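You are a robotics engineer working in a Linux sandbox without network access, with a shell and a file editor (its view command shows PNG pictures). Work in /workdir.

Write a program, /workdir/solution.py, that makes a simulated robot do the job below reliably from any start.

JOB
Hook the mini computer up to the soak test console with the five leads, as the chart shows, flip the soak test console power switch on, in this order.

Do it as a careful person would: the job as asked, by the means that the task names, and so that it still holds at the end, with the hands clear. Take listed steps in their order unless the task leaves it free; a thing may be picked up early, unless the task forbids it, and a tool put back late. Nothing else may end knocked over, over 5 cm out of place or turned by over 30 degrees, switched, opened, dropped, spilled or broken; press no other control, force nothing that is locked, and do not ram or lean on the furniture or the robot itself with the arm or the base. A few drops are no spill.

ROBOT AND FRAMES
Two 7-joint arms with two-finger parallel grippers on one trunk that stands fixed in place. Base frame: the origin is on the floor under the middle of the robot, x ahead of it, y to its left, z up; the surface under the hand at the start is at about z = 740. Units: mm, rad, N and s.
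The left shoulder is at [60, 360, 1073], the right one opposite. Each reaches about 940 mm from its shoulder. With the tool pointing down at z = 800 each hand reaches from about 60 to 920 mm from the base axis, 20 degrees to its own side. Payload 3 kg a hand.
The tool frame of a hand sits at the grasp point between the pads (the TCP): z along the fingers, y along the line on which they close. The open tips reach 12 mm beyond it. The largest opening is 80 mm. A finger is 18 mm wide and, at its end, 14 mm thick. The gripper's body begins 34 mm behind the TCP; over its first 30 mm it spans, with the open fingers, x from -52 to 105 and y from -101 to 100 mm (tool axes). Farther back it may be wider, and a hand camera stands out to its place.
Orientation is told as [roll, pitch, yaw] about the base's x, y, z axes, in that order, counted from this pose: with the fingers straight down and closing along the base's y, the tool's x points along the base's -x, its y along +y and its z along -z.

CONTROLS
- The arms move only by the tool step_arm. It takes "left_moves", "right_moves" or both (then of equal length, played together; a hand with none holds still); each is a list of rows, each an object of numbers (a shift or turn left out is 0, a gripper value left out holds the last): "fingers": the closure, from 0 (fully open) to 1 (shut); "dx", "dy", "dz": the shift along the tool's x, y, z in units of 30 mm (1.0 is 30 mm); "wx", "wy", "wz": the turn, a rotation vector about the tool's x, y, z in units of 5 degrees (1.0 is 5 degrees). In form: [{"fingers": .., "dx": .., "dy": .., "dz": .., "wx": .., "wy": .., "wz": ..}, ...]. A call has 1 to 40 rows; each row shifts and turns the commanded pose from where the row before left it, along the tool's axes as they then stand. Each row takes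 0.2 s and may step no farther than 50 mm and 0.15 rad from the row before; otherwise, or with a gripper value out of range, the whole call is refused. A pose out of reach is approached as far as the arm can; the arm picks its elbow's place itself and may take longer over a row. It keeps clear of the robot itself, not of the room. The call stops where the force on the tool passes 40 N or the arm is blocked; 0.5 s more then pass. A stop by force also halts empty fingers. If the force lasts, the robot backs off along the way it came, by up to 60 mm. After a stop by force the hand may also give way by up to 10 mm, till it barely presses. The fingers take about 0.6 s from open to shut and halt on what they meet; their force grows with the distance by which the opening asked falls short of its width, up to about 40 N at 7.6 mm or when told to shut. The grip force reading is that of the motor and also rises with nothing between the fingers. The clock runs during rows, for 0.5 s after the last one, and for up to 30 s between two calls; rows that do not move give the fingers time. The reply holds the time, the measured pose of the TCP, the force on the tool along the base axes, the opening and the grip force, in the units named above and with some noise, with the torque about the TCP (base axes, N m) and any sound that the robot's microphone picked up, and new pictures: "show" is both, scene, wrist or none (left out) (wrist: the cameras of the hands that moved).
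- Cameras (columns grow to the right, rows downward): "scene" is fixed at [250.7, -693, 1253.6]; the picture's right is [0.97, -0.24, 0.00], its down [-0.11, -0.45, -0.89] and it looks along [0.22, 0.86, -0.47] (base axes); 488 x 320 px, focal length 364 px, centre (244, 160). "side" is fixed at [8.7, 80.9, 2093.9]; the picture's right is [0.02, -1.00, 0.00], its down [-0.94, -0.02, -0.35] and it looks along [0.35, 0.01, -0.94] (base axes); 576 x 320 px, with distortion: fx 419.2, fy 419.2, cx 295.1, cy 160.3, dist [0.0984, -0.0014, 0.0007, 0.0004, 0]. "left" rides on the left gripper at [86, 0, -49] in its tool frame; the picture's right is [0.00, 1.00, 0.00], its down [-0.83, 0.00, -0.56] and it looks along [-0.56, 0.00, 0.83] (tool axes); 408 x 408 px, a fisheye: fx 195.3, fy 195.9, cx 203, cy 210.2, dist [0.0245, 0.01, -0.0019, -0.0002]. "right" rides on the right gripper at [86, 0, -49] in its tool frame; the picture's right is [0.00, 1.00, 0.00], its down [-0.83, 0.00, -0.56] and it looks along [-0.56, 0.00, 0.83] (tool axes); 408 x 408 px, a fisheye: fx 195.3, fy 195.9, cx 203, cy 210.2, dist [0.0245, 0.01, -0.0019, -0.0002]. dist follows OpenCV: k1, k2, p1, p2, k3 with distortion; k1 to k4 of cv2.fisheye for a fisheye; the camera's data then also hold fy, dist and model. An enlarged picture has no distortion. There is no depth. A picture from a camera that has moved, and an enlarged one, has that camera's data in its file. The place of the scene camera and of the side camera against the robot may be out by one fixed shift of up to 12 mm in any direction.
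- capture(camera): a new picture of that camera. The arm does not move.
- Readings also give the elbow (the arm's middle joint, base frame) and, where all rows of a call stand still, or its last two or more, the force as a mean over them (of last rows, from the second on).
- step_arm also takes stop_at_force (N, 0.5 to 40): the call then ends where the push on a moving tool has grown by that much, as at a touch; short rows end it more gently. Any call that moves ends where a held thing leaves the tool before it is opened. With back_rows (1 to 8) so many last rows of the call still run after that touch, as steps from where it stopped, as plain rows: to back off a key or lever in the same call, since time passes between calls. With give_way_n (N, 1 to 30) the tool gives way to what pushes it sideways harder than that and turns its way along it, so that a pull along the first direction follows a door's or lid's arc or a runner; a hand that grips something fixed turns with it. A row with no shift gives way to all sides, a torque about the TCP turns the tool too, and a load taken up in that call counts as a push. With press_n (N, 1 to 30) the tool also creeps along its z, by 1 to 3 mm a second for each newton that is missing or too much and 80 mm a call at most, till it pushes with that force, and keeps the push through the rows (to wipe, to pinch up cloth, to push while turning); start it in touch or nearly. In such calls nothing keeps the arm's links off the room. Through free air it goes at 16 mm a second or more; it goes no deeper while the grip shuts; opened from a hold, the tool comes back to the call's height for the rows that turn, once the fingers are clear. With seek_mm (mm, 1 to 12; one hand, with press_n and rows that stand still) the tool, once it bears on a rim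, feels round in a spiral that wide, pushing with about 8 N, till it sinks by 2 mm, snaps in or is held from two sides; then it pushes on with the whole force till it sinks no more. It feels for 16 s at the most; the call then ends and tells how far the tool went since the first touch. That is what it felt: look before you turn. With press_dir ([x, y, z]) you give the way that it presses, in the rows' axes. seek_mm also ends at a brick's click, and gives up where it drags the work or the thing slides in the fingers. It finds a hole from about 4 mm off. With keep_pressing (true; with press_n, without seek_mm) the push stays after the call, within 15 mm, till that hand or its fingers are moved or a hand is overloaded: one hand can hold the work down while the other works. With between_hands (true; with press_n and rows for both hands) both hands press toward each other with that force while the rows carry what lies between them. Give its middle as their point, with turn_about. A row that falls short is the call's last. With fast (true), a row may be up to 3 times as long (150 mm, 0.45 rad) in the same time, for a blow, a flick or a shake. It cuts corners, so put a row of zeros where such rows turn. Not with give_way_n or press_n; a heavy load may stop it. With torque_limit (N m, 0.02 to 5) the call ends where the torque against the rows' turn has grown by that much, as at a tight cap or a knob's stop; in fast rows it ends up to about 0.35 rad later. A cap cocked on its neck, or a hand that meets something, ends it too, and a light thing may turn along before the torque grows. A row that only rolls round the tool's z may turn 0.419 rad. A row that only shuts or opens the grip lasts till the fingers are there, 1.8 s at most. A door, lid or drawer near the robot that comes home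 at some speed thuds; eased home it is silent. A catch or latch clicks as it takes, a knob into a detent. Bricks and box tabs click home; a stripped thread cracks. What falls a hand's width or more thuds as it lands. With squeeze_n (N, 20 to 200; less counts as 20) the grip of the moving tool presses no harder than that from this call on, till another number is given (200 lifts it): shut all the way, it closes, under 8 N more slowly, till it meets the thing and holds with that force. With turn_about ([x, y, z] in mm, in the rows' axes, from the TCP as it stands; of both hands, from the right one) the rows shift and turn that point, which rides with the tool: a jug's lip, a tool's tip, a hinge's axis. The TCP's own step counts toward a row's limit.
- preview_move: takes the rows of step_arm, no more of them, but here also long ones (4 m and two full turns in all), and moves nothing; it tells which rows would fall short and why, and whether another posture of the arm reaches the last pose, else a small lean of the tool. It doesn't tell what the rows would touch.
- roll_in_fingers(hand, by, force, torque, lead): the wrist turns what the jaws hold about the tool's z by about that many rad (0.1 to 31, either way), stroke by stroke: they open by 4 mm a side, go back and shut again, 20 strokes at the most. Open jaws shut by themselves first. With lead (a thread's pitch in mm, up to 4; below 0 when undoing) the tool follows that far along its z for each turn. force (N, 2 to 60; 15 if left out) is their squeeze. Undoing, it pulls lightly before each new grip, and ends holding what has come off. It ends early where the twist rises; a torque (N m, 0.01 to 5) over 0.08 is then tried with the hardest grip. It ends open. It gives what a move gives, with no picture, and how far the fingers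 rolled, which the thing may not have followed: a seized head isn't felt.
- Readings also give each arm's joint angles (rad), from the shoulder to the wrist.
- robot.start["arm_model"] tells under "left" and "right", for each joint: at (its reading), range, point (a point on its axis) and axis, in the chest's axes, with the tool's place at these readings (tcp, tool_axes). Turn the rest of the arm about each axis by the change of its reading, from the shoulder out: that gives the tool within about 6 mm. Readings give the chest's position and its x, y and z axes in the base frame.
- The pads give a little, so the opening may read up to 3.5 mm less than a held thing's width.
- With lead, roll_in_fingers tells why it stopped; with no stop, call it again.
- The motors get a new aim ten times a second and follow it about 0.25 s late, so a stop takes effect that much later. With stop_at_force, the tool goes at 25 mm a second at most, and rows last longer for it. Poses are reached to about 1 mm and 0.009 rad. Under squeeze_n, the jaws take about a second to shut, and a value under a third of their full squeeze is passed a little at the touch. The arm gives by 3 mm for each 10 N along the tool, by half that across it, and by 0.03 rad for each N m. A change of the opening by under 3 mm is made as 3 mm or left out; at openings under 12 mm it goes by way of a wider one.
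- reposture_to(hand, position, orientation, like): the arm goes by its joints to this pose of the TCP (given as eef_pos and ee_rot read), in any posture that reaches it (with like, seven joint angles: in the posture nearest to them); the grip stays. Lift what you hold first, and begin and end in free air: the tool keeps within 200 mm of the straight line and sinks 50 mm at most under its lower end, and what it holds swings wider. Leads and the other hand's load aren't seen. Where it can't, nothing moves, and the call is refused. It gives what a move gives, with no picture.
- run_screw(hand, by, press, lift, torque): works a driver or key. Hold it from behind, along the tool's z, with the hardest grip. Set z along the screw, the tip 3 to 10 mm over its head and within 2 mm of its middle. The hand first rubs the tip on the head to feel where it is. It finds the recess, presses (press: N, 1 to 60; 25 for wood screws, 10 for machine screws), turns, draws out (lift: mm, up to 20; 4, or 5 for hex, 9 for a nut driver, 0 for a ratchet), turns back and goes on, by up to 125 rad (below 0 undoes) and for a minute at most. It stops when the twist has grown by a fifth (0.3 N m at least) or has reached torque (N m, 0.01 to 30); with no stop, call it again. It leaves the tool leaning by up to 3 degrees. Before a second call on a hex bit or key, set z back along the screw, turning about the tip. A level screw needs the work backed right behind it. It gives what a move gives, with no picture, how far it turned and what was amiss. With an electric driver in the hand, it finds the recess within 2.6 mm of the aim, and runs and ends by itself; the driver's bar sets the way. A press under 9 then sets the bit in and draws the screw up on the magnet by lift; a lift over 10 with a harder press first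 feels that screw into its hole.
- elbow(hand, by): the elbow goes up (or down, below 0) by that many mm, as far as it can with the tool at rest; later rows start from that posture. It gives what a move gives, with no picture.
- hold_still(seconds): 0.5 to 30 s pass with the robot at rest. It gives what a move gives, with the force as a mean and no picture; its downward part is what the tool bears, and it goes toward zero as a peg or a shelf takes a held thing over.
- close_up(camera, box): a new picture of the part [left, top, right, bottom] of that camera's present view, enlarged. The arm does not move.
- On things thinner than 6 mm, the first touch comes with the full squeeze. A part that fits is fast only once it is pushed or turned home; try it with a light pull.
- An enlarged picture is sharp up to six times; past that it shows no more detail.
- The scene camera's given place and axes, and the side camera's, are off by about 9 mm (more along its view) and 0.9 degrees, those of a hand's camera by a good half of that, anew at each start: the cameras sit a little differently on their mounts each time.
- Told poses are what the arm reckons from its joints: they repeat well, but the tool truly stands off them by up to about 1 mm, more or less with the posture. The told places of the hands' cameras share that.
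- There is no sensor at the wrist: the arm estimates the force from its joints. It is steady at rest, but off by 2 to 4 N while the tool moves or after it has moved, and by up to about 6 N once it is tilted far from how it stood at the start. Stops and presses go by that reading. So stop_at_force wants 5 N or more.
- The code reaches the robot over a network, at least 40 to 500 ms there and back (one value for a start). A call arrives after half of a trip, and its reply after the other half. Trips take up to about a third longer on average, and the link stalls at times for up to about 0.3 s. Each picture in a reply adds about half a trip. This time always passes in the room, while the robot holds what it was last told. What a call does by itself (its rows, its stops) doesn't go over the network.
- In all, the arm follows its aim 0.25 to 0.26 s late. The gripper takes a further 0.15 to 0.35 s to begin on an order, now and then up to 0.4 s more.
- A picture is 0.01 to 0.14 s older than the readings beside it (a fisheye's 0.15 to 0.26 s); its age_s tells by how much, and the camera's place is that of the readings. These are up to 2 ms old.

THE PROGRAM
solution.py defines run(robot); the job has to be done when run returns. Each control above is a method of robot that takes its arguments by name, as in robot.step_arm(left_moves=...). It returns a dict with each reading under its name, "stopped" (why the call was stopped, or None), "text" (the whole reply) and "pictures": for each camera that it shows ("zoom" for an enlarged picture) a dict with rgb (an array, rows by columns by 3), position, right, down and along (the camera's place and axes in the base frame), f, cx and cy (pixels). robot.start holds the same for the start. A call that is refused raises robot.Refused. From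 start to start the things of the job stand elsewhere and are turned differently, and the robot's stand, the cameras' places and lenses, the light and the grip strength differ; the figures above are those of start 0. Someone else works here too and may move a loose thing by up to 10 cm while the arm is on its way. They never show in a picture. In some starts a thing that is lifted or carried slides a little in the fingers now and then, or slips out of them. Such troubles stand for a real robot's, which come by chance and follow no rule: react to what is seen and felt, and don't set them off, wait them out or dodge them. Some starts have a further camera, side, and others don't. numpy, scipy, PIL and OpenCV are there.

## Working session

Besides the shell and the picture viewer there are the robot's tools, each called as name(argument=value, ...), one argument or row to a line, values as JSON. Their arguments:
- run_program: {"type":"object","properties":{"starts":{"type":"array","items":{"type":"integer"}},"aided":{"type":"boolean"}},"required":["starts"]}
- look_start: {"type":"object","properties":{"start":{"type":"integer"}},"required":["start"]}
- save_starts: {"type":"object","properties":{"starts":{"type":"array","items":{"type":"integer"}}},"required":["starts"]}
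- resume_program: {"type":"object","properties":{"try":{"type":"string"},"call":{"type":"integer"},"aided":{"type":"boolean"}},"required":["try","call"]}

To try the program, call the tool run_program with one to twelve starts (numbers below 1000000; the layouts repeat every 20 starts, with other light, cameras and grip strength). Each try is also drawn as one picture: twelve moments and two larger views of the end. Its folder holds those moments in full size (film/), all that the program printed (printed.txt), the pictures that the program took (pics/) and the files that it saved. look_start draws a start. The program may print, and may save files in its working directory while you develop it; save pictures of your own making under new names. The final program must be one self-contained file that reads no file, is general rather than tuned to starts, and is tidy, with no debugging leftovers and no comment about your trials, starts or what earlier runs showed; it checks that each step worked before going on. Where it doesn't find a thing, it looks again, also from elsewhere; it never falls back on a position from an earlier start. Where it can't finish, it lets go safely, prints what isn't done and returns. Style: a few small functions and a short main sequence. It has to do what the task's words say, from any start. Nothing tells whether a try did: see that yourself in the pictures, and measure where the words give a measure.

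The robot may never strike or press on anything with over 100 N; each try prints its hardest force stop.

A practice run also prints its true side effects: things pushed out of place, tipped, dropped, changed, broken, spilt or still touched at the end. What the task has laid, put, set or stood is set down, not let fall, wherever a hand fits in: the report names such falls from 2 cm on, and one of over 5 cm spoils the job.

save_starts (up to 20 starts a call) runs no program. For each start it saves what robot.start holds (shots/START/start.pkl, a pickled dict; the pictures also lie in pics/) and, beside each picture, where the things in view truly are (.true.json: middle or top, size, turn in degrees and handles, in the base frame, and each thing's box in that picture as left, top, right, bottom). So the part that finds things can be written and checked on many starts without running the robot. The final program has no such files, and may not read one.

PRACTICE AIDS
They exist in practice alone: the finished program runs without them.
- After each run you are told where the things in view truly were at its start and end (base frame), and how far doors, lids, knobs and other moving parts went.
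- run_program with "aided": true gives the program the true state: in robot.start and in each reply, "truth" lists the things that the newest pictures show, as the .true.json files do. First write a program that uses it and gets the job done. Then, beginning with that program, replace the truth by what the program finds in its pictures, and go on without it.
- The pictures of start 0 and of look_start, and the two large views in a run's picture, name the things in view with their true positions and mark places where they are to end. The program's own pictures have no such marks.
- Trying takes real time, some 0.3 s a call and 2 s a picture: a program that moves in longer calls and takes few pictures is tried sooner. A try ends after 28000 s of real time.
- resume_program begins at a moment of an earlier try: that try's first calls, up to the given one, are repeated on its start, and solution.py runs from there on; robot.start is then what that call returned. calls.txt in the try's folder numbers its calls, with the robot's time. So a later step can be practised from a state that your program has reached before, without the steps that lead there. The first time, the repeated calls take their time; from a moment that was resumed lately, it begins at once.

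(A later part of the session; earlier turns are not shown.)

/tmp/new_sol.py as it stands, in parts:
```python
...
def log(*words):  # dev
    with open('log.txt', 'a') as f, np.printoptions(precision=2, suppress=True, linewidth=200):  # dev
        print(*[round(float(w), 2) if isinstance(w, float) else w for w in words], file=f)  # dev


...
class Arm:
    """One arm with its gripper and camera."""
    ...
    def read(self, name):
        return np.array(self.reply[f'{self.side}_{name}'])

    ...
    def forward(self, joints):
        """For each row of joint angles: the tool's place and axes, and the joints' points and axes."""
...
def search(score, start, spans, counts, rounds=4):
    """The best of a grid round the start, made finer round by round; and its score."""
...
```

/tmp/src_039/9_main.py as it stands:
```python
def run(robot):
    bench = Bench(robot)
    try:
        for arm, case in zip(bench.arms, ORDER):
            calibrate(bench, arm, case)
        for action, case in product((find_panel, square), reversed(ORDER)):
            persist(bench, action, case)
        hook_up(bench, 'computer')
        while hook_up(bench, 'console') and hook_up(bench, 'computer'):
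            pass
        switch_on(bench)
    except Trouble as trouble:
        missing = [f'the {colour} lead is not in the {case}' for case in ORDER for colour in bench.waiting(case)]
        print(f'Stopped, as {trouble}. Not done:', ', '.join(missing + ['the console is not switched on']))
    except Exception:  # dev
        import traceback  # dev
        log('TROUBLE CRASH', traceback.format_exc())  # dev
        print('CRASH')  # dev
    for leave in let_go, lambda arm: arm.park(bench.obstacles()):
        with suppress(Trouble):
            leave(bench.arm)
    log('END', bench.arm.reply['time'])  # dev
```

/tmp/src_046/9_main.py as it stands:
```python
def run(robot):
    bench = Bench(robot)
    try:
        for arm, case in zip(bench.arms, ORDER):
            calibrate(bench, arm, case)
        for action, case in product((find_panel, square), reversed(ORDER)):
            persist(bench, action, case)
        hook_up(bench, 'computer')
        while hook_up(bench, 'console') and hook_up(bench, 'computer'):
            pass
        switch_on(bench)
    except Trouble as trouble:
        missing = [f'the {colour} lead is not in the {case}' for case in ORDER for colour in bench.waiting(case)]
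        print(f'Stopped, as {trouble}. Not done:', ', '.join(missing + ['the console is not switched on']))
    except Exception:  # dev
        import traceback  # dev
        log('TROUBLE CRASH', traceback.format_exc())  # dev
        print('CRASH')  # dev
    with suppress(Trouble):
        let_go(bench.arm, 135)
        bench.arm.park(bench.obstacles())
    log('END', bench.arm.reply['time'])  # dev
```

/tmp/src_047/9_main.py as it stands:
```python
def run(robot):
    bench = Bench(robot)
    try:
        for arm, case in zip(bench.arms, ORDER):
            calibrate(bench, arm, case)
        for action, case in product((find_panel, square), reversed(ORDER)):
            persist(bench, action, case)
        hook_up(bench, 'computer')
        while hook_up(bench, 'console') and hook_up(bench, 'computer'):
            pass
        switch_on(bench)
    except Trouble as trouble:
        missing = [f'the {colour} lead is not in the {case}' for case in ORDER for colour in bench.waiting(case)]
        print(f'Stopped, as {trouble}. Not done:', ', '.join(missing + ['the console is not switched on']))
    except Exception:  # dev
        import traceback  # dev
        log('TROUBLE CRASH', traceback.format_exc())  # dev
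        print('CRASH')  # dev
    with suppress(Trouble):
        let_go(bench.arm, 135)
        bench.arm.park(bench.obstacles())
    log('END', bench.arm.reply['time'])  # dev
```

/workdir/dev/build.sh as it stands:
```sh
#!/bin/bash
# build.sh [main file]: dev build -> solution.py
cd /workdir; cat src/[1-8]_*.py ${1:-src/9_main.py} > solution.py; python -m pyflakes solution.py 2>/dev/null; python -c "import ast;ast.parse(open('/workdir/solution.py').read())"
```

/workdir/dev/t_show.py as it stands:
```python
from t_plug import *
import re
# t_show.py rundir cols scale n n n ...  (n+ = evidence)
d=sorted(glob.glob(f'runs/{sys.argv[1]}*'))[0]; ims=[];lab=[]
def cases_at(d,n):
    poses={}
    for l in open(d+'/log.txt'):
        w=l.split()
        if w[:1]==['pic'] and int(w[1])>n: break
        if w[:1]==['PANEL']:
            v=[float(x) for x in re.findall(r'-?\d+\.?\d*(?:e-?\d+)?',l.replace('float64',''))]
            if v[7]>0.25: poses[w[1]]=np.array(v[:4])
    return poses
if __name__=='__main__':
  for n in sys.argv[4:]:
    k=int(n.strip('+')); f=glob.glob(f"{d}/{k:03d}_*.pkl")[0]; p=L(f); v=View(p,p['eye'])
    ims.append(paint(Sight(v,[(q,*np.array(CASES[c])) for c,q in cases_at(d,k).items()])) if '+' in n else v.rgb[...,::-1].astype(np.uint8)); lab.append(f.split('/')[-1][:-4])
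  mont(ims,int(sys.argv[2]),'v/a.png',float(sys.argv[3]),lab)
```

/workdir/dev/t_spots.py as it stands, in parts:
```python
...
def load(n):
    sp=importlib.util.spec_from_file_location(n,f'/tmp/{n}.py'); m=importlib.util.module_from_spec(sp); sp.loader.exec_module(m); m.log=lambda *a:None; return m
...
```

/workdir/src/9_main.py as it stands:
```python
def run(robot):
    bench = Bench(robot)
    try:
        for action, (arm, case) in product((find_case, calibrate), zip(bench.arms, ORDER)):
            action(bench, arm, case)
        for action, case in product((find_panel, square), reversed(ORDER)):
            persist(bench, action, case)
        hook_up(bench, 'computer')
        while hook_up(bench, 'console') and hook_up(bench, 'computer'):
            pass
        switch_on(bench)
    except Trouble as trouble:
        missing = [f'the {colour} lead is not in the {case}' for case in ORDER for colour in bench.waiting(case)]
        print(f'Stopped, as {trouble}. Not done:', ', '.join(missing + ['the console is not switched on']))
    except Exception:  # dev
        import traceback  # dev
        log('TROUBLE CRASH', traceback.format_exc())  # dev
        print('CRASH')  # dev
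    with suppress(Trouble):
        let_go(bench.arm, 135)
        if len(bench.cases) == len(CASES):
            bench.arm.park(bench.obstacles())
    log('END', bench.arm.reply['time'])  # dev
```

```bash
cd /workdir; grep -n -E "STEP|TROUBLE|DROP|thud|survey|  to |seen blue|held " runs/050_start162/log.txt | cut -c1-140 | head -75
```

```text
165:  pic 10 survey
168:  seen blue [-201.5   -41.97    1.49    0.81] [-205.41 -183.66    0.77    0.17] [-212.11 -148.      1.87    0.16] [ 0.41 -0.97  4.   -0.
171:STEP move yellow computer 0 163.8
187:  held yellow Grip(back=17, height=3.4, tilt=-0.3, skew=0.55) 0.0 -1.0
188:  to [-161.5 -100.   -35.5] 1.91 Grip(back=17, height=np.float64(3.5762802705406784), tilt=-0.3, skew=0)
212:  pic 13 survey
215:  seen blue [-201.58  -42.67    1.47    0.81] [-232.13 -217.76    1.76    0.19] [-203.43 -177.4     0.77    0.17] [ 0.64 -0.92  4.    0.
218:STEP move black computer 0 198.4
241:  held black Grip(back=12, height=2.9, tilt=-0.55, skew=0.55) 0.0 -1.0
242:  to [-106.5   68.   -36.5] 1.66 Grip(back=12, height=np.float64(3.7655206749100216), tilt=-0.55, skew=0)
264:  pic 16 survey
267:  seen blue [-201.84  -43.21    1.49    0.82] [-232.62 -221.36    1.82    0.19] [-203.5  -179.32    0.79    0.17] [ 0.31 -1.22  4.   -0.
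270:STEP move black computer 1 240.1
288:  held black Grip(back=7, height=4.0, tilt=0, skew=0) 0.0 -1.0
289:  to [-106.5   68.   -36.5] 1.66 Grip(back=7, height=np.float64(4.600000000000023), tilt=0, skew=0)
309:  pic 19 survey
312:  seen blue [-201.9   -43.26    1.51    0.83] [-232.64 -221.41    1.83    0.18] [-203.16 -178.74    0.79    0.16] [ 0.11 -1.61  4.   -0.
316:STEP stage green computer 0 273.7
334:  held green Grip(back=17, height=4.0, tilt=0, skew=0) 0.0 -1.6
335:  to [-111.5  124.   -36.5] 1.26 Grip(back=17, height=np.float64(4.2000000000000455), tilt=0, skew=0)
362:  pic 22 survey
365:  seen blue [-204.43  -41.68    1.5     0.84] [-231.1  -220.86    1.85    0.19] [-206.31 -187.55    0.81    0.17] [ 0.25 -0.98  0.   -0.
369:STEP plug_in green computer 0 316.9
444:  held green Grip(back=20.5, height=1.5, tilt=0.21, skew=0) 0.0 -1.4
462:DROP ('green', 'computer') 7 8
464:TROUBLE dropped on purpose
489:  pic 26 survey
492:  seen blue [-233.67  -40.56    1.56    0.82] [-236.38 -211.22    1.84    0.16] [-215.72 -142.83    1.31    0.14] [ 0.96 -0.46  0.    0.
495:STEP rake green computer 0 445.8
510:TROUBLE the hand came down on something
533:  pic 29 survey
536:  seen blue [-233.78  -41.41    1.58    0.84] [-237.13 -218.24    1.9     0.19] [-215.68 -140.57    1.05    0.15] [ 0.7  -0.59  0.    0.
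539:STEP move green computer 0 481.9
555:TROUBLE the fingers were stopped as they shut
582:  pic 32 survey
585:  seen blue [-234.07  -40.6     1.59    0.83] [-236.49 -211.25    1.85    0.16] [-216.12 -129.6     1.34    0.15] [ 0.48 -1.08  0.   -0.
588:STEP move green computer 1 520.3
601:  held green Grip(back=12, height=3.1, tilt=0.45, skew=0.55) 0.0 -1.4
602:  to [-141.5  100.   -36.5] 1.27 Grip(back=12, height=np.float64(2.4799449647669007), tilt=0.45, skew=0)
609:    r repo 542.4 [397.9 265.  779.7] [ 0.   -0.45  0.58] F [0.3 0.8 0.3] w 9.6 q [ 1.28  0.84 -0.24  1.78 -0.38  0.17  0.94]  ['heard: t
631:  pic 35 survey
634:  seen blue [-252.83  -33.9     1.36    0.01] [39.79 43.73  0.96  0.01] [-245.29  -60.51    1.31    0.01] [-392.13  -99.12 -737.     -0.
649:  pic 36 survey
650:  seen blue [-232.27  -94.1     0.3     0.01] [-248.85  -62.92    0.93    0.01] [ 5.97 20.53  1.71  0.  ] [-107.52 -326.84 -737.      0.
656:  pic 37 survey
657:  seen blue [-261.55  -25.8     1.41    0.02] [-259.46  -52.15    1.34    0.02] [-273.35  -81.42    2.09    0.02] [-403.01  -90.03 -737.
659:STEP plug_in green computer 1 574.9
678:  held green Grip(back=20.5, height=1.5, tilt=0.21, skew=0) 0.0 -1.4
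718:  pic 41 survey
720:  seen blue [-250.75  -19.39    1.3     0.01] [40.89 43.58  0.93  0.01] [-269.32  -44.91    2.08    0.01] [-399.8  -123.67 -737.     -0.
734:  pic 42 survey
735:  seen blue [-247.88  -64.17    1.      0.01] [13.88 25.15  0.62  0.  ] [42.59 24.04  0.44  0.  ] [-309.52 -209.3  -737.     -0.55]
741:  pic 43 survey
742:  seen blue [19.48 47.6   1.67  0.01] [-252.89 -157.76    0.39    0.01] [ -31.   -419.69    0.67    0.  ] [-456.72  305.65 -737.     -1.
744:STEP stage yellow computer 0 647.3
760:  held yellow Grip(back=17, height=4.0, tilt=0, skew=0) 0.0 -1.0
761:  to [-181.5  -84.   -35.5] 1.98 Grip(back=17, height=np.float64(4.100000000000023), tilt=0, skew=0)
784:  pic 46 survey
786:  seen blue [41.55 42.81  1.08  0.01] [18.91 30.56  1.28  0.01] [-49.95  61.65   1.36   0.  ] [-558.6    18.97 -737.     -0.63]
794:  pic 47 survey
795:  seen blue [-108.12   61.19    1.94    0.01] [-253.41  289.68    1.19    0.  ] [-245.63  250.3     0.38    0.  ] [-420.82  301.8  -737.
801:  pic 48 survey
802:  seen blue [-250.98 -163.59    0.18    0.01] [-250.43 -120.81    1.22    0.01] [ -44.74 -411.18    1.18    0.01] [ -37.67 -273.24 -737.
804:STEP plug_in yellow computer 0 688.6
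819:  held yellow Grip(back=20.5, height=1.5, tilt=0.21, skew=0) 0.0 -1.0
830:DROP ('yellow', 'computer') 5 7
832:TROUBLE dropped on purpose
857:  pic 51 survey
859:  seen blue [-255.02  -31.95    1.38    0.01] [42.83 53.5   1.18  0.01] [21.76 33.67  1.28  0.01] [-395.92  -93.44 -737.     -0.93]
874:  pic 52 survey
875:  seen blue [-249.87  -62.96    0.95    0.01] [50.91 27.86  0.32  0.  ] [11.9  21.88  1.21  0.  ] [-298.26 -228.33 -737.     -0.49]
885:  pic 53 survey
886:  seen blue [-268.99 -183.41    2.19    0.01] [-256.86 -142.71    1.43    0.01] [-254.07 -113.65    1.24    0.01] [-225.31  123.38 -737.
887:STEP move yellow computer 1 754.0
900:  held yellow Grip(back=27, height=3.34, tilt=0.33, skew=-0.3) 0.0 -1.0
```

```bash
cd /workdir; python dev/t_show.py 050_start162 3 1 19 22 26 32 33 35 2>&1 | tail -1; sed -n '503,512p;549,556p;598,612p' runs/050_start162/log.txt | cut -c1-250 | sed 's/ q \[[^]]*\]//'
```

```text
  hover green [-1.63  1.54  0.  ] 0.0 0.93 truly [-2.19  0.84 -0.5   0.  ]
    r step 454.5 [481.5 165.  864.9] [ 0.   0.3 -0. ] F [-3.2  1.9  0.2] w 3.4  
    r repo 455.8 [470.4 167.  864.9] [ 0.   -0.06 -0.  ] F [-1.2  2.2  0.2] w 3.4  
    r repo 457.2 [459.7 168.  865.3] [-0.   -0.42 -0.  ] F [-0.1  0.8  0. ] w 3.4  
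    r step 462.7 [458.1 167.6 772.7] [-0.   -0.42  0.  ] F [ 0.3  1.8 -0.2] w 3.4  
    r step 464.9 [467.8 167.5 770.2] [-0.   -0.41  0.  ] F [0.9 0.8 2.1] w 3.4  
    r step 467.0 [467.9 169.  761.9] [-0.   -0.42 -0.  ] F [0.1 1.8 2.7] w 3.4 stopped in row 7 (right hand): the force on the tool changed by as much as was asked; the commanded pose now l 
TROUBLE the hand came down on something
    r step 468.9 [467.3 167.7 874.3] [ 0.   -0.42 -0.  ] F [ 1.7  1.4 -0.7] w 3.4  
  offer right 0.83
  pic 30 hover_green
  hover green [-0.94 -1.33  0.  ] -0.04 0.78 truly [-1.53  0.79 -0.5   0.01]
    l step 494.5 [473.1 141.5 838.4] [ 0.   -0.45 -0.17] F [-1.8 -1.4 -1. ] w 31.2  
    l step 498.0 [471.8 141.1 773.6] [ 0.   -0.45 -0.21] F [-1.9 -1.2 -1.2] w 31.2  
    l step 499.8 [471.9 141.4 758.5] [ 0.   -0.45 -0.21] F [-1.5 -1.1 -0.5] w 31.2  
    l step 500.9 [470.3 139.  765.8] [ 0.   -0.45 -0.22] F [-3.3 -1.8 -1.5] w 0.0 stopped in row 1 (left hand): the force on the tool passed its limit at 70 N (the readings are from after the  
TROUBLE the fingers were stopped as they shut
    l step 502.1 [470.7 139.  765.5] [ 0.   -0.46 -0.22] F [-3.6 -3.   1.5] w 9.9  
    r step 532.0 [478.6 138.4 772.1] [ 0.01 -0.45 -0.14] F [-0.6  1.3  1.3] w 31.2  
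    r step 533.8 [478.8 138.3 757.9] [ 0.01 -0.45 -0.14] F [-1.5  1.7  1. ] w 31.2  
    r step 535.0 [478.8 138.5 757.2] [ 0.01 -0.45 -0.14] F [0.7 2.2 0.3] w 9.6  
  held green Grip(back=12, height=3.1, tilt=0.45, skew=0.55) 0.0 -1.4
  to [-141.5  100.   -36.5] 1.27 Grip(back=12, height=np.float64(2.4799449647669007), tilt=0.45, skew=0)
    r repo 536.2 [477.9 138.1 780.2] [-0.01 -0.45 -0.14] F [-0.7  1.   0.9] w 9.6  
    r repo 537.3 [460.8 136.9 780. ] [-0.   -0.45 -0.13] F [ 3.3  2.3 -0.4] w 9.6  
    r repo 538.3 [442.4 136.  780.1] [ 0.   -0.45 -0.11] F [0.1 1.8 0.6] w 9.6  
    r repo 539.3 [431.5 167.9 780.2] [-0.   -0.45  0.07] F [ 1.2  0.5 -0.1] w 9.6  
    r repo 540.4 [420.3 200.5 779.3] [-0.01 -0.45  0.24] F [ 1.2  1.3 -0.2] w 9.6  
    r repo 541.4 [409.4 232.4 779.5] [ 0.   -0.46  0.41] F [ 0.9 -1.4  0.7] w 9.6  
    r repo 542.4 [397.9 265.  779.7] [ 0.   -0.45  0.58] F [0.3 0.8 0.3] w 9.6  ['heard: thud, thud']
    r repo 543.4 [386.4 298.  779.5] [-0.   -0.45  0.75] F [1.6 2.  2.3] w 9.6  
    r repo 544.5 [375.6 329.4 779.9] [-0.   -0.45  0.92] F [ 1.8  2.2 -0.4] w 9.6  
    r repo 545.6 [364.4 361.9 779.8] [ 0.   -0.45  1.09] F [ 1.1 -0.7 -1.2] w 9.6  
```

View /workdir/v/a.png

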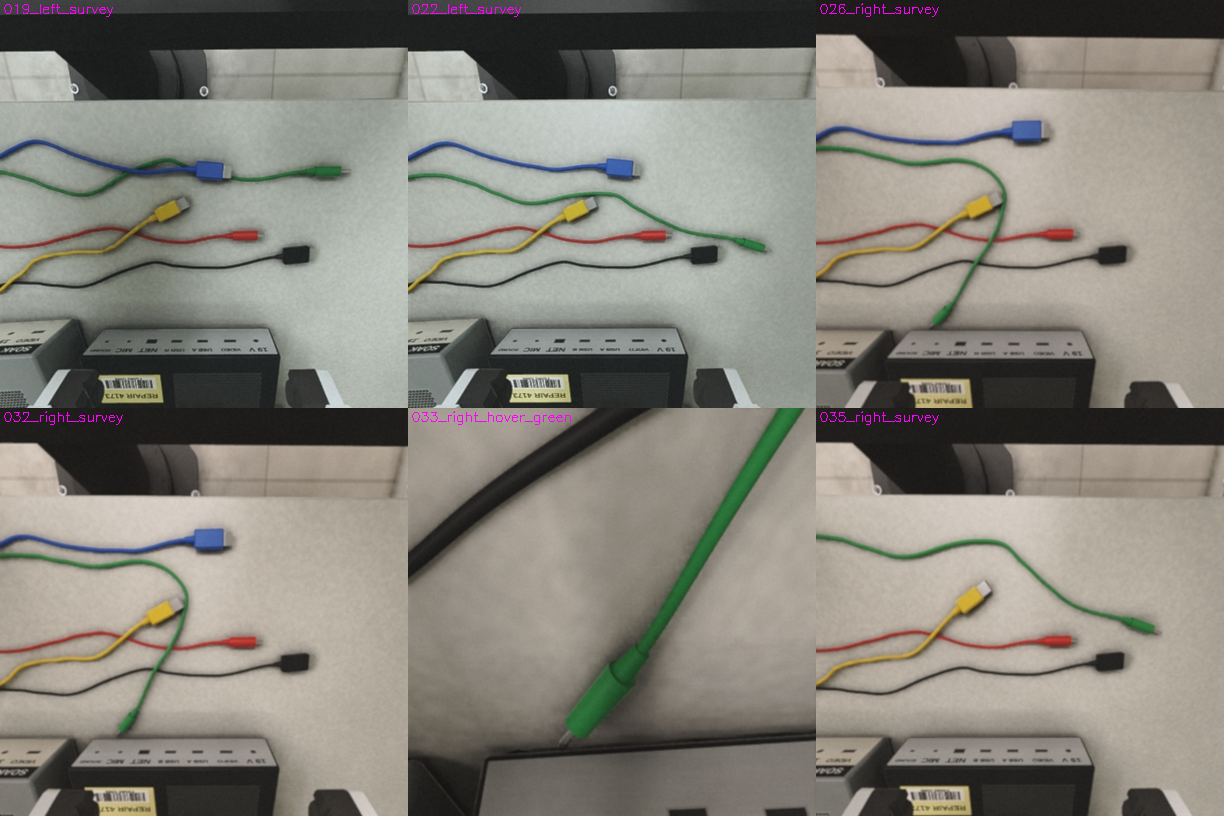

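```bash
cd /workdir; grep -n -E "STEP|TROUBLE|DROP|thud|survey|  to |seen blue|held |rake |shove |hover_" runs/050_start167/log.txt | cut -c1-130 | awk '/STEP stage blue computer 0/{f=1} f' | head -62; grep TROUBLE runs/050_start167/log.txt | sort | uniq -c
```

```text
750:STEP stage blue computer 0 686.4
762:  pic 45 hover_blue
767:TROUBLE the hand came down on something
786:  pic 47 survey
787:  seen blue [-241.78  -32.95    1.36    0.75] [-268.5  -207.84    1.7     0.15] [-243.89 -124.07    1.29    0.15] [ 0.86  2.87
791:STEP plug_in blue computer 0 715.1
792:STEP move blue computer 0 715.1
802:  pic 48 hover_blue
807:TROUBLE the hand came down on something
826:  pic 50 survey
827:  seen blue [-241.76  -32.75    1.36    0.75] [-244.39 -129.23    1.23    0.14] [-269.81 -215.67    1.85    0.14] [ 0.91  2.65
831:STEP stage blue computer 1 742.4
841:  pic 51 hover_blue
846:TROUBLE the hand came down on something
865:  pic 53 survey
866:  seen blue [-241.34  -32.91    1.34    0.74] [-244.05 -126.55    1.29    0.15] [-268.5  -210.39    1.76    0.14] [0.7  3.21 0
870:STEP plug_in blue computer 1 770.1
871:STEP move blue computer 1 770.1
881:  pic 54 hover_blue
886:TROUBLE the hand came down on something
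905:  pic 56 survey
906:  seen blue [-241.77  -32.75    1.36    0.74] [-244.04 -125.91    1.29    0.14] [-268.73 -209.1     1.73    0.14] [ 0.85  3.  
909:STEP shove blue computer 0 797.1
910:STEP rake blue computer 0 797.1
911:TROUBLE no way is found to plug the blue lead into the computer
920:  pic 58 survey
921:  seen blue [-241.77  -32.95    1.36    0.74] [-268.73 -209.1     1.73    0.14] [-244.04 -125.91    1.29    0.14] [ 0.98  2.97
924:STEP shove blue computer 1 797.1
925:STEP rake blue computer 1 797.1
926:TROUBLE no way is found to plug the blue lead into the computer
935:  pic 60 survey
936:  seen blue [-241.77  -32.51    1.36    0.74] [-268.72 -208.93    1.72    0.15] [-244.04 -124.43    1.29    0.14] [ 0.62  3.04
939:STEP shove blue computer 2 797.1
940:STEP rake blue computer 2 797.1
941:TROUBLE no way is found to plug the blue lead into the computer
950:  pic 62 survey
951:  seen blue [-241.61  -32.47    1.36    0.74] [-244.04 -125.91    1.29    0.14] [-268.57 -209.3     1.73    0.14] [ 0.51  2.98
954:STEP shove blue computer 3 797.1
955:STEP rake blue computer 3 797.1
956:TROUBLE no way is found to plug the blue lead into the computer
965:  pic 64 survey
966:  seen blue [-241.77  -32.91    1.36    0.74] [-244.06 -124.99    1.29    0.14] [-268.73 -209.26    1.73    0.14] [ 0.95  3.01
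969:STEP shove blue computer 4 797.1
970:STEP rake blue computer 4 797.1
971:TROUBLE no way is found to plug the blue lead into the computer
980:  pic 66 survey
981:  seen blue [-241.53  -32.47    1.36    0.74] [-244.48 -130.03    1.24    0.14] [-268.59 -210.32    1.74    0.14] [ 0.5   3.01
984:STEP shove blue computer 5 797.1
985:STEP rake blue computer 5 797.1
986:TROUBLE no way is found to plug the blue lead into the computer
995:  pic 68 survey
996:  seen blue [-241.51  -32.49    1.35    0.74] [-268.57 -209.1     1.73    0.14] [-244.04 -125.91    1.29    0.14] [ 0.48  3.09
999:STEP shove blue computer 6 797.1
1000:STEP rake blue computer 6 797.1
1001:TROUBLE no way is found to plug the blue lead into the computer
1010:  pic 70 survey
1011:  seen blue [-241.77  -33.11    1.36    0.74] [-268.57 -209.26    1.73    0.14] [-244.04 -125.91    1.29    0.14] [ 1.14  2.9
1014:STEP shove blue computer 7 797.1
1015:STEP rake blue computer 7 797.1
1016:TROUBLE no way is found to plug the blue lead into the computer
1025:  pic 72 survey
1026:  seen blue [-241.77  -32.75    1.36    0.74] [-268.73 -209.06    1.73    0.14] [-244.04 -125.91    1.29    0.14] [ 0.89  2.9
      4 TROUBLE dropped on purpose
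     22 TROUBLE no way is found to plug the blue lead into the computer
      1 TROUBLE the fingers did not shut on the green plug alone
     13 TROUBLE the hand came down on something
      1 TROUBLE the yellow plug slipped out of the fingers
```

```bash
cd /workdir; grep -n -B3 "came down on something" runs/050_start167/log.txt | grep -E "hover |step" | cut -c1-150 | sed 's/ q \[.*//' | awk 'NR<=60' ; python dev/sm.py 050_start167 0 | sed 's/\(Vblu Rblu ! \)\{3,\}/... /'; python dev/t_show.py 050_start167 3 1 44 45 48 2>&1 | tail -1
```

```text
344-    l step 362.9 [477.2 251.9 772.6] [-0.   -0.42  0.  ] F [-1.2 -2.3  1. ] w 3.4
345-    l step 365.1 [486.2 252.2 770.3] [-0.   -0.42  0.  ] F [-3.7 -1.   0.4] w 3.4
346-    l step 367.2 [486.  252.8 759.5] [ 0.   -0.42  0.  ] F [-1.7 -1.7  0. ] w 3.4
764-    l step 701.1 [251.8 350.  818.7] [ 0.   -0.17  1.35] F [-1.3 -1.6  0.4] w 23.8
765-    l step 702.1 [251.8 349.9 815.7] [ 0.   -0.17  1.35] F [-2.6 -0.5  0.2] w 23.8
766-    l step 704.0 [251.8 349.9 815.7] [ 0.   -0.17  1.35] F [-2.5 -0.6  0.1] w 23.8
804-    l step 727.8 [255.3 364.4 819.3] [-0.   -0.17  1.36] F [-1.6 -2.6 -1.6] w 23.8
805-    l step 729.3 [254.7 364.9 808.3] [-0.   -0.17  1.35] F [-2.8 -0.7  1. ] w 23.8
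806-    l step 731.1 [254.5 364.7 807.3] [-0.   -0.17  1.35] F [-2.5 -1.   0.7] w 23.8
843-    l step 755.0 [259.4 383.7 818.8] [ 0.   -0.17  1.35] F [-1.4 -2.1  0. ] w 23.8
844-    l step 757.3 [257.1 385.9 786.3] [-0.   -0.17  1.34] F [-0.5 -1.8 -0.7] w 23.8
845-    l step 759.1 [257.  385.9 786.4] [ 0.   -0.17  1.34] F [-0.5 -1.8 -0.7] w 23.8
883-    l step 782.4 [257.8 374.6 819.2] [ 0.   -0.17  1.34] F [-1.3 -2.1 -0.2] w 24.4
884-    l step 784.0 [256.5 374.7 798.5] [ 0.   -0.17  1.34] F [-2.7 -1.1  0. ] w 24.4
885-    l step 785.8 [256.4 374.8 798.6] [ 0.   -0.17  1.34] F [-2.6 -1.1 -0.1] w 24.4
1744-    l step 1372.0 [453.7  -3.  772.8] [ 0.   -0.42  0.  ] F [ 0.3 -2.4 -1.4] w 3.1
1745-    l step 1374.2 [461.8  -3.5 770.9] [ 0.   -0.42  0.  ] F [-1.3 -2.1 -1.2] w 3.1
1746-    l step 1376.3 [462.2  -2.8 760.6] [ 0.   -0.42  0.  ] F [-1.7 -2.   2.4] w 3.1
1788-    r step 1409.6 [445.2   4.6 772.6] [ 0.   -0.41 -0.01] F [-0.5 -1.5 -1.9] w 3.1
1789-    r step 1412.1 [453.7   3.9 771. ] [ 0.   -0.41 -0.01] F [-0.6 -1.7 -1.9] w 3.1
1790-    r step 1414.3 [453.4   4.6 758.7] [ 0.   -0.41 -0.  ] F [-1.4 -0.5  0. ] w 3.1
1832-    l step 1448.0 [440.4   9.6 772.9] [-0.   -0.42  0.01] F [ 0.7 -1.6  0.6] w 4.0
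1833-    l step 1450.2 [449.7   9.5 770.7] [-0.   -0.42  0.01] F [-0.6 -1.3  0.6] w 4.0
1834-    l step 1452.3 [449.    9.  758.6] [-0.01 -0.42  0.01] F [-0.2 -1.3  0.7] w 4.0
1872-    r step 1479.8 [438.2  15.4 771. ] [-0.   -0.1  -0.01] F [-0.9 -1.2 -0.9] w 4.0
1873-    r step 1482.0 [446.9  15.3 768.7] [-0.   -0.1  -0.01] F [-1.7 -1.  -2.8] w 4.0
1874-    r step 1484.1 [447.3  15.5 757. ] [-0.   -0.1  -0.01] F [-1.9 -1.1  0.4] w 4.0
1912-    l step 1510.6 [431.7  21.7 771.2] [-0.   -0.1   0.01] F [ 0.  -2.5 -1. ] w 5.0
1913-    l step 1512.9 [440.9  21.9 769. ] [-0.   -0.1   0.01] F [ 0.1 -2.2 -1.3] w 5.0
1914-    l step 1515.1 [441.   21.4 756.5] [-0.   -0.1   0.01] F [-1.1 -2.4  0.8] w 5.0
1953-    r step 1542.7 [428.3  21.5 771.2] [-0.   -0.25 -0.01] F [-1.  -2.3 -2.5] w 3.1
1954-    r step 1544.9 [436.4  22.1 768.7] [-0.   -0.25 -0.01] F [-1.1 -1.8 -3.6] w 3.1
1955-    r step 1547.0 [437.2  21.8 758.1] [-0.   -0.25 -0.01] F [-1.3 -2.  -1.1] w 3.1
1997-    l step 1578.8 [442.8  -0.1 773.2] [0.   0.75 3.14] F [-1.2 -1.8 -0.9] w 3.3
1998-    l step 1581.0 [451.3   0.3 772.1] [0.   0.75 3.14] F [-0.4 -1.7 -1. ] w 3.3
1999-    l step 1583.6 [451.3  -0.4 758. ] [0.   0.75 3.14] F [-1.4 -2.8  1.8] w 3.3
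2147-    l step 1703.9 [341.5  87.9 818.5] [ 0.    0.   -1.43] F [-0.6 -2.6  0.1] w 24.0
2148-    l step 1706.5 [341.3  85.  771.3] [ 0.    0.   -1.43] F [ 1.1 -3.9 -0.3] w 24.0
2149-    l step 1708.5 [340.6  85.3 760. ] [ 0.    0.   -1.43] F [ 0.1 -3.2 -0.3] w 24.0
050_start167 Mred Mbla Ryel ! Ryel Sgre Pgre ! Mgre Pgre Syel ! Pyel Sblu ! Pblu Mblu ! Sblu ! Pblu Mblu ! ... Vblu Rblu Sblu Pblu Pbla Sred Pred ! Mred Pred Mred Pred |Mbla Ryel ! Ryel ! Ryel ! Ryel ! Ryel ! Ryel ! Ryel ! Ryel Pbla Mgre ! Mgre ! Sred Mgre Pred ! Pred Syel END 2135.9
```

View /workdir/v/a.png

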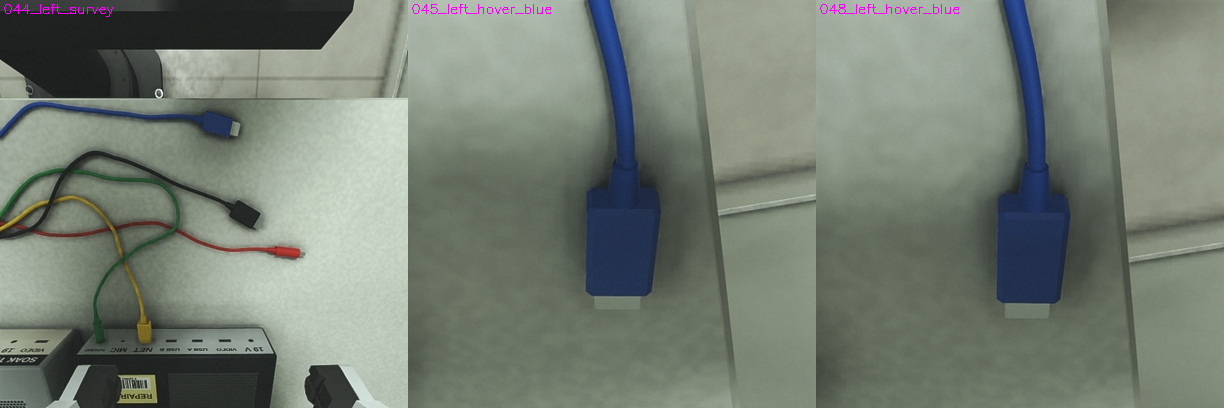

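```bash
cd /workdir; sed -n '750,768p;792,798p;831,838p' runs/050_start167/log.txt | cut -c1-260; grep -n -A14 "STEP stage blue computer 2" runs/050_start167/log.txt | cut -c1-220; grep -n -B6 "STEP stage blue computer 2" runs/050_start167/log.txt | cut -c1-120
```

```text
STEP stage blue computer 0 686.4
  spot costs [ 56.25  80.77  95.84 106.13 115.64]
  offer left 0.05
  swing left [252.06 349.57 819.01   1.36   0.17] 4
  way attempt 5 dist 3.37 slack 0.05 room 27.16
    l repo 690.9 [431.  352.6 918.5] [-0.12 -0.02  0.32] F [-1.9 -3.3 -0.2] w 80.0 q [-1.08 -0.59  1.19  2.77  0.97  0.82 -0.39]  
    l repo 692.6 [421.6 398.5 873.8] [-0.19 -0.19  0.76] F [-2.2 -2.2 -0.5] w 80.0 q [-1.28 -0.55  1.47  2.85  1.47  0.49 -0.4 ]  
    l repo 694.2 [348.9 461.6 846.2] [-0.18 -0.34  1.25] F [-2.3 -2.4 -0.9] w 80.0 q [-1.48 -0.53  1.74  2.93  1.96  0.19 -0.39]  
    l repo 695.5 [312.3 439.1 816.8] [-0.12 -0.31  1.29] F [-2.1 -2.2 -0.7] w 80.0 q [-1.72 -0.4   2.03  2.89  2.25  0.04 -0.62]  
    l repo 696.8 [278.6 400.5 807.1] [-0.06 -0.26  1.33] F [-2.1 -0.3 -0.6] w 80.0 q [-1.87 -0.28  2.27  2.89  2.43 -0.07 -0.69]  
    l repo 698.1 [251.8 349.9 818.6] [ 0.   -0.18  1.35] F [-0.9 -1.5  1.4] w 80.0 q [-2.12 -0.14  2.56  2.85  2.73 -0.24 -0.95]  
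    l hold 699.2 [251.8 349.9 818.7] [ 0.   -0.17  1.35] F [-0.8 -1.6  1.3] w 80.0 q [-2.13 -0.14  2.57  2.85  2.74 -0.24 -0.96]  
  pic 45 hover_blue
  hover blue [2.19 3.92 0.  ] -0.01 1.01 truly [-1.44 -1.32  0.    0.  ]
    l step 701.1 [251.8 350.  818.7] [ 0.   -0.17  1.35] F [-1.3 -1.6  0.4] w 23.8 q [-2.12 -0.14  2.56  2.85  2.73 -0.23 -0.95]  
    l step 702.1 [251.8 349.9 815.7] [ 0.   -0.17  1.35] F [-2.6 -0.5  0.2] w 23.8 q [-2.13 -0.15  2.57  2.85  2.74 -0.22 -0.96]  
    l step 704.0 [251.8 349.9 815.7] [ 0.   -0.17  1.35] F [-2.5 -0.6  0.1] w 23.8 q [-2.13 -0.15  2.57  2.85  2.74 -0.22 -0.96]  
TROUBLE the hand came down on something
    l step 705.9 [251.8 349.7 905. ] [ 0.   -0.17  1.35] F [-1.5 -3.  -0.5] w 23.8 q [-2.44  0.23  2.85  2.86  2.71 -0.57 -0.99]  
STEP move blue computer 0 715.1
  spot costs [ 57.51  80.73  95.36 105.35 115.82]
  offer left 0.06
  swing left [255.48 364.04 819.01   1.36   0.17] 5
  way attempt 7 dist 3.23 slack 0.06 room 33.81
    l repo 719.9 [475.1 348.5 925.4] [-0.22 -0.18  0.29] F [ 0.  -2.9 -0.5] w 80.0 q [-1.22 -0.62  1.32  2.7   1.26  0.77 -0.63]  
    l repo 721.5 [456.8 395.7 888.8] [-0.33 -0.35  0.85] F [-0.9 -2.2 -1.3] w 80.0 q [-1.35 -0.42  1.55  2.76  1.85  0.26 -0.7 ]  
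STEP stage blue computer 1 742.4
  spot costs [ 58.8   82.11  96.8  106.18 115.64]
  offer left 0.09
  swing left [259.52 383.58 819.01   1.36   0.17] 5
  way attempt 7 dist 3.24 slack 0.09 room 34.65
    l repo 747.0 [475.6 358.8 925.9] [-0.22 -0.18  0.3 ] F [-0.6 -2.3 -0.6] w 80.0 q [-1.23 -0.59  1.3   2.71  1.23  0.75 -0.64]  
    l repo 748.7 [456.  413.  890.1] [-0.31 -0.35  0.86] F [-0.9 -0.3 -0.3] w 80.0 q [-1.38 -0.4   1.54  2.75  1.81  0.26 -0.72]  
    l repo 750.3 [358.7 420.3 826.4] [-0.18 -0.27  1.13] F [-1.  -2.6  0. ] w 80.0 q [-1.75 -0.3   1.99  2.82  2.2   0.05 -0.8 ]  
1292:STEP stage blue computer 2 1011.5
1293-  spot costs [ 53.66  80.09  92.19 103.9  113.55]
1294-  offer left 0.15
1295-  swing left [249.3  359.29 819.52   1.16  -0.3 ] 8
1296-  way attempt 0 dist 4.34 slack 0.15 room 38.09
1297-    l repo 1016.6 [443.4 414.4 962.7] [ 0.22  0.19 -0.71] F [-1.  -2.  -0.6] w 79.8 q [ 0.26 -0.33 -0.33  2.71 -0.56  0.81 -0.38]  
1298-    l repo 1018.2 [473.  437.  939.7] [ 0.21  0.43 -1.53] F [-0.7 -1.4 -1.7] w 79.8 q [ 0.15 -0.21 -0.29  2.72 -0.96  0.56 -0.9 ]  
1299-    l repo 1019.7 [475.3 427.  904.1] [-0.1   0.51 -2.51] F [-2.2 -1.6 -0.7] w 79.8 q [ 0.12 -0.1  -0.33  2.73 -1.37  0.32 -1.42]  
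1300-    l repo 1021.3 [436.8 398.5 859.5] [-0.27  0.29  2.84] F [-0.8 -2.4  0.4] w 79.8 q [ 0.07  0.01 -0.37  2.75 -1.75  0.07 -1.96]  
1301-    l repo 1022.8 [355.8 370.7 825.3] [-0.15  0.14  1.98] F [ 0.2 -1.9 -2.1] w 79.8 q [-0.21  0.12 -0.17  2.76 -2.17 -0.18 -2.47]  
1302-    l repo 1024.3 [249.2 360.  819.5] [-0.    0.3   1.16] F [ 0.3 -3.4 -0.5] w 79.8 q [-0.33  0.24 -0.12  2.77 -2.57 -0.42 -2.99]  
1303-    l hold 1025.5 [249.1 360.  819.5] [-0.    0.3   1.15] F [ 0.3 -3.2  0.1] w 79.8 q [-0.33  0.24 -0.12  2.77 -2.58 -0.43 -2.99]  
1304-  pic 104 hover_blue
1305-  hover blue [1.21 3.24 0.  ] 0.02 1.06 truly [-0.38 -1.42  0.    0.01]
1306-    l step 1027.6 [249.2 360.  819.6] [-0.    0.3   1.15] F [ 0.4 -3.2  0.1] w 23.8 q [-0.33  0.24 -0.12  2.77 -2.58 -0.43 -2.99]  
1286-  empty blue 0.0 0.0
1287-  pic 103 survey
1288-  seen blue [-243.47  -38.25    1.16    0.77] [-264.53  -55.57    1.65    0.14] [-257.72 -106.94    1.13    0.13] [
1289-  seen black [-145.22    1.38    1.07    0.77] [-157.26 -240.88    1.95    0.24] [-122.29 -306.2    -0.79    0.21] 
1290-  seen red [-106.33   60.41    1.47    0.75] [-127.82 -200.27    1.38    0.27] [-107.36  -40.18    0.96    0.27] [ 
1291-  covered blue [0.07]
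1292:STEP stage blue computer 2 1011.5
```

```bash
cd /workdir; python - <<'E'
import glob,re,numpy as np
rows=[]
for f in sorted(glob.glob('runs/0[45]*_start*/log.txt')):
    L=open(f).read().splitlines(); step='-'; offers={}
    for i,l in enumerate(L):
        w=l.split()
        if not w: continue
        if w[0]=='STEP': step=' '.join(w[1:4])
        if w[0]=='PANEL': pass
        if w[0]=='offer': offers[w[1]]=float(w[2])
        if w[0]=='swing' and '1105.' not in l and w[1] in offers:
            s=offers[w[1]]; other=[v for k,v in offers.items() if k!=w[1]]; offers={}
            res='ok'
            for m in L[i+1:i+60]:
                if m.startswith('TROUBLE'): res=m[8:45]; break
                if m.startswith(('  offer','STEP')): break
            rows.append((s,f[5:17],step,re.sub(r'\s+',' ',l[8:]),other,res))
a=np.array([r[0] for r in rows]); print(len(a),[(t,int((a<t).sum())) for t in (0.05,0.08,0.1,0.12,0.15,0.2)])
for r in sorted(rows):
    if r[0]<0.135: print(*r)
E
```

```text
3193 [(0.05, 4), (0.08, 8), (0.1, 13), (0.12, 18), (0.15, 35), (0.2, 76)]
0.02 047_start148 stage blue computer right [263.24 389.86 818. 1.6 0. ] 5 [] the right arm finds no clear way
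0.03 050_start167 rake blue computer right [270.15 210.05 865. 0. -0.3 ] 8 [] ok
0.04 047_start148 plug_in blue computer left [263.07 396.36 817.11 1.6 0.21] 1 [0.02] ok
0.04 050_start170 stage blue computer left [267.78 267.36 818. 1.64 0. ] 1 [0.14] ok
0.05 050_start167 stage blue computer left [252.06 349.57 819.01 1.36 0.17] 4 [] the hand came down on something
0.06 050_start167 move blue computer left [255.48 364.04 819.01 1.36 0.17] 5 [] the hand came down on something
0.07 046_start130 stage red computer right [274.39 346.66 818. 1.8 0. ] 8 [] ok
0.07 047_start148 move black console right [444.76 9.44 819.82 -0.49 0.45] 8 [0.54] ok
0.08 050_start167 move blue computer left [257.87 373.88 819.01 1.34 0.17] 5 [] the hand came down on something
0.08 050_start172 plug_in black console right [319.55 61.9 817.11 -1.7 0.21] 8 [0.38] dropped on purpose
0.08 050_start173 stage blue computer right [255.41 267.98 818. 1.66 0. ] 8 [] ok
0.09 047_start153 stage blue computer right [256.6 266.24 818. 1.67 0. ] 8 [] ok
0.09 050_start167 stage blue computer left [259.52 383.58 819.01 1.36 0.17] 5 [] the hand came down on something
0.1 046_start127 stage blue computer right [280.47 357.38 818. 1.5 0. ] 8 [] ok
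0.1 046_start133 stage blue computer right [260.03 267.74 818. 1.68 0. ] 8 [] ok
0.11 050_start162 move red computer left [366.65 289.54 818. 1.54 0. ] 8 [0.3] ok
0.11 050_start170 stage red computer right [282.72 348.9 818. 1.65 0. ] 8 [] ok
0.11 050_start172 plug_in green computer left [292.51 370.99 817.11 1.56 0.21] 1 [0.16] ok
0.12 046_start121 plug_in blue computer left [348.88 441.54 817.11 1.38 0.21] 8 [] ok
0.12 047_start140 stage yellow computer left [368.5 300.48 818. 1.62 0. ] 8 [] ok
0.12 047_start147 stage blue computer left [273.27 370.89 819.01 1.34 0.17] 5 [0.03] ok
0.12 050_start157 stage yellow computer right [276.92 303.61 818. 2.07 0. ] 8 [] ok
0.13 046_start130 stage blue computer left [271.77 268.97 818. 1.64 0. ] 1 [0.15] ok
0.13 046_start132 move green computer right [285.13 332.17 818. 1.41 0. ] 8 [] ok
0.13 047_start141 plug_in blue computer left [351.29 445.54 817.11 1.39 0.21] 8 [] ok
0.13 050_start141 plug_in blue computer left [350.02 443.75 817.11 1.36 0.21] 8 [] ok
```

```bash
cd /workdir; bash dev/build.sh; cat > /tmp/t5.py <<'E'
import sys,pickle,glob,re,numpy as np
sys.path.insert(0,'/workdir'); import solution as S
np.set_printoptions(precision=2,suppress=True,linewidth=200)
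class R: start=pickle.load(open('/workdir/shots/7/start.pkl','rb'))
A={s:S.Arm(R,s) for s in('left','right')}
print(A['left'].model['range'].T)
def terms(self,joints):
    tcp, tool, points, axes = self.forward(joints)
    low, high = self.model['range'].T
    shoulder = points[:, :1] + np.linspace(-60, 60, 3)[:, None] * axes[:, 1:2]
    forearm = points[:, 5:6] - 85 * axes[:, 5:6] + self.sign * np.linspace(0, 120, 4)[:, None] * axes[:, 4:5]
    fold = np.linalg.norm(shoulder[:, :, None] - forearm[:, None], axis=-1).min((1, 2))
    flange = np.linalg.norm((tcp - 150 * tool[:, :, 2] - points[:, 0])[:, :2], axis=1)
    return np.c_[np.minimum(joints-low,high-joints).min(1),fold,flange,tcp]
L=open('/workdir/runs/050_start167/log.txt').read().splitlines()
for i in (763,764,765,804,805,843,844,883,884,1306,1307,1308,1309,1310):
    m=re.search(r' q \[([^\]]*)\]',L[i])
    if m: q=np.array(m.group(1).split(),float); print(i,q,terms(A['left'],q[None])[0])
rows=[]
for f in glob.glob('/workdir/runs/0[45]*/log.txt'):
    for i,l in enumerate(open(f)):
        m=re.search(r'^    ([lr]) step .* q \[([^\]]*)\]',l)
        if m and 'start167' not in f: rows.append((m.group(1),np.array(m.group(2).split(),float),f[14:26],i))
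for s in 'left','right':
    r=[x for x in rows if x[0]==s[0]]; q=np.array([x[1] for x in r]); t=terms(A[s],q)
    for k,n in (1,'fold'),(2,'flange'):
        seen=set()
        for j in np.argsort(t[:,k]):
            if r[j][2] not in seen: seen.add(r[j][2]); print(s,n,r[j][2:],q[j],t[j])
            if len(seen)>2: break
E
python /tmp/t5.py
```

```text
[[-2.86 -1.73 -2.86  0.1  -2.86 -0.58 -3.65]
 [ 2.86  1.73  2.86  3.04  2.86  3.12  2.08]]
763 [-2.12 -0.14  2.56  2.85  2.73 -0.23 -0.95] [  0.13 256.85 190.13 252.73 349.28 818.25]
764 [-2.13 -0.15  2.57  2.85  2.74 -0.22 -0.96] [  0.12 256.56 189.14 251.51 349.04 815.67]
765 [-2.13 -0.15  2.57  2.85  2.74 -0.22 -0.96] [  0.12 256.56 189.14 251.51 349.04 815.67]
804 [-2.2  -0.18  2.57  2.85  2.73 -0.18 -1.01] [  0.13 257.3  189.29 254.13 364.52 808.28]
805 [-2.2  -0.18  2.57  2.85  2.73 -0.17 -1.01] [  0.13 257.3  189.75 255.63 363.22 807.24]
843 [-2.33 -0.28  2.61  2.83  2.73 -0.08 -1.1 ] [  0.13 265.02 192.6  259.66 385.69 785.76]
844 [-2.33 -0.28  2.61  2.83  2.73 -0.08 -1.1 ] [  0.13 265.02 192.6  259.66 385.69 785.76]
883 [-2.29 -0.22  2.61  2.84  2.74 -0.14 -1.08] [  0.12 261.35 190.59 255.98 373.57 798.54]
884 [-2.29 -0.22  2.61  2.84  2.74 -0.14 -1.08] [  0.12 261.35 190.59 255.98 373.57 798.54]
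1306 [-0.52  0.41 -0.    2.76 -2.43 -0.28 -3.2 ] [  0.28 221.33 207.04 245.83 359.75 772.11]
1307 [-0.59  0.47  0.05  2.74 -2.41 -0.23 -3.24] [  0.3  228.1  209.17 248.33 362.08 756.36]
1308 [-0.59  0.47  0.05  2.74 -2.41 -0.23 -3.24] [  0.3  228.1  209.17 248.33 362.08 756.36]
left fold ('050_start172', 694) [ 1.22 -0.84 -1.85  2.96 -2.41  0.64 -1.6 ] [  0.08 133.7  237.63 369.6  356.62 813.6 ]
left fold ('050_start157', 552) [ 1.86 -0.8  -1.89  2.77 -1.66  0.43  0.33] [  0.27 140.18 329.14 384.68 189.25 828.76]
left fold ('047_start148', 453) [ 0.66  0.33 -0.86  2.86 -2.26 -0.05 -2.59] [  0.18 141.5  203.72 262.97 394.12 769.73]
left flange ('047_start148', 452) [ 1.26  0.37 -1.42  2.85 -2.48 -0.27 -2.33] [  0.19 154.86 201.78 260.14 396.04 817.47]
left flange ('047_start147', 890) [-2.38 -0.35  2.74  2.78  2.66 -0.07 -0.95] [  0.12 289.84 206.54 272.13 370.59 771.15]
left flange ('050_start170', 464) [-0.04  0.18  0.56  2.72  2.81 -0.28 -0.66] [  0.05 314.48 229.02 270.   267.22 817.13]
right fold ('046_start137', 1476) [-0.8  -0.58  1.7   2.8   1.2   0.62  1.29] [   0.24  133.5   340.4   338.04 -162.3   830.73]
right fold ('050_start157', 2262) [-0.93 -0.64  1.73  2.76  1.22  0.68  1.23] [   0.28  144.55  352.06  362.96 -182.03  829.38]
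right fold ('050_start170', 1241) [-1.01 -0.5   1.82  2.71  1.59  0.61  1.19] [   0.33  153.17  356.67  369.87 -125.88  829.26]
right flange ('046_start133', 868) [ 2.28 -0.93 -2.01  2.74 -1.68  0.82 -2.98] [   0.3   317.16  321.69  302.53 -148.72  757.62]
right flange ('046_start122', 853) [ 0.47  0.32 -0.13  2.68  1.73  0.55  0.29] [   0.36  214.31  324.57  383.56 -221.97  758.85]
right flange ('047_start153', 1687) [ 0.73  0.34 -0.21  2.77  1.03  0.08  0.75] [   0.27  190.2   334.21  381.05 -267.68  757.36]
```

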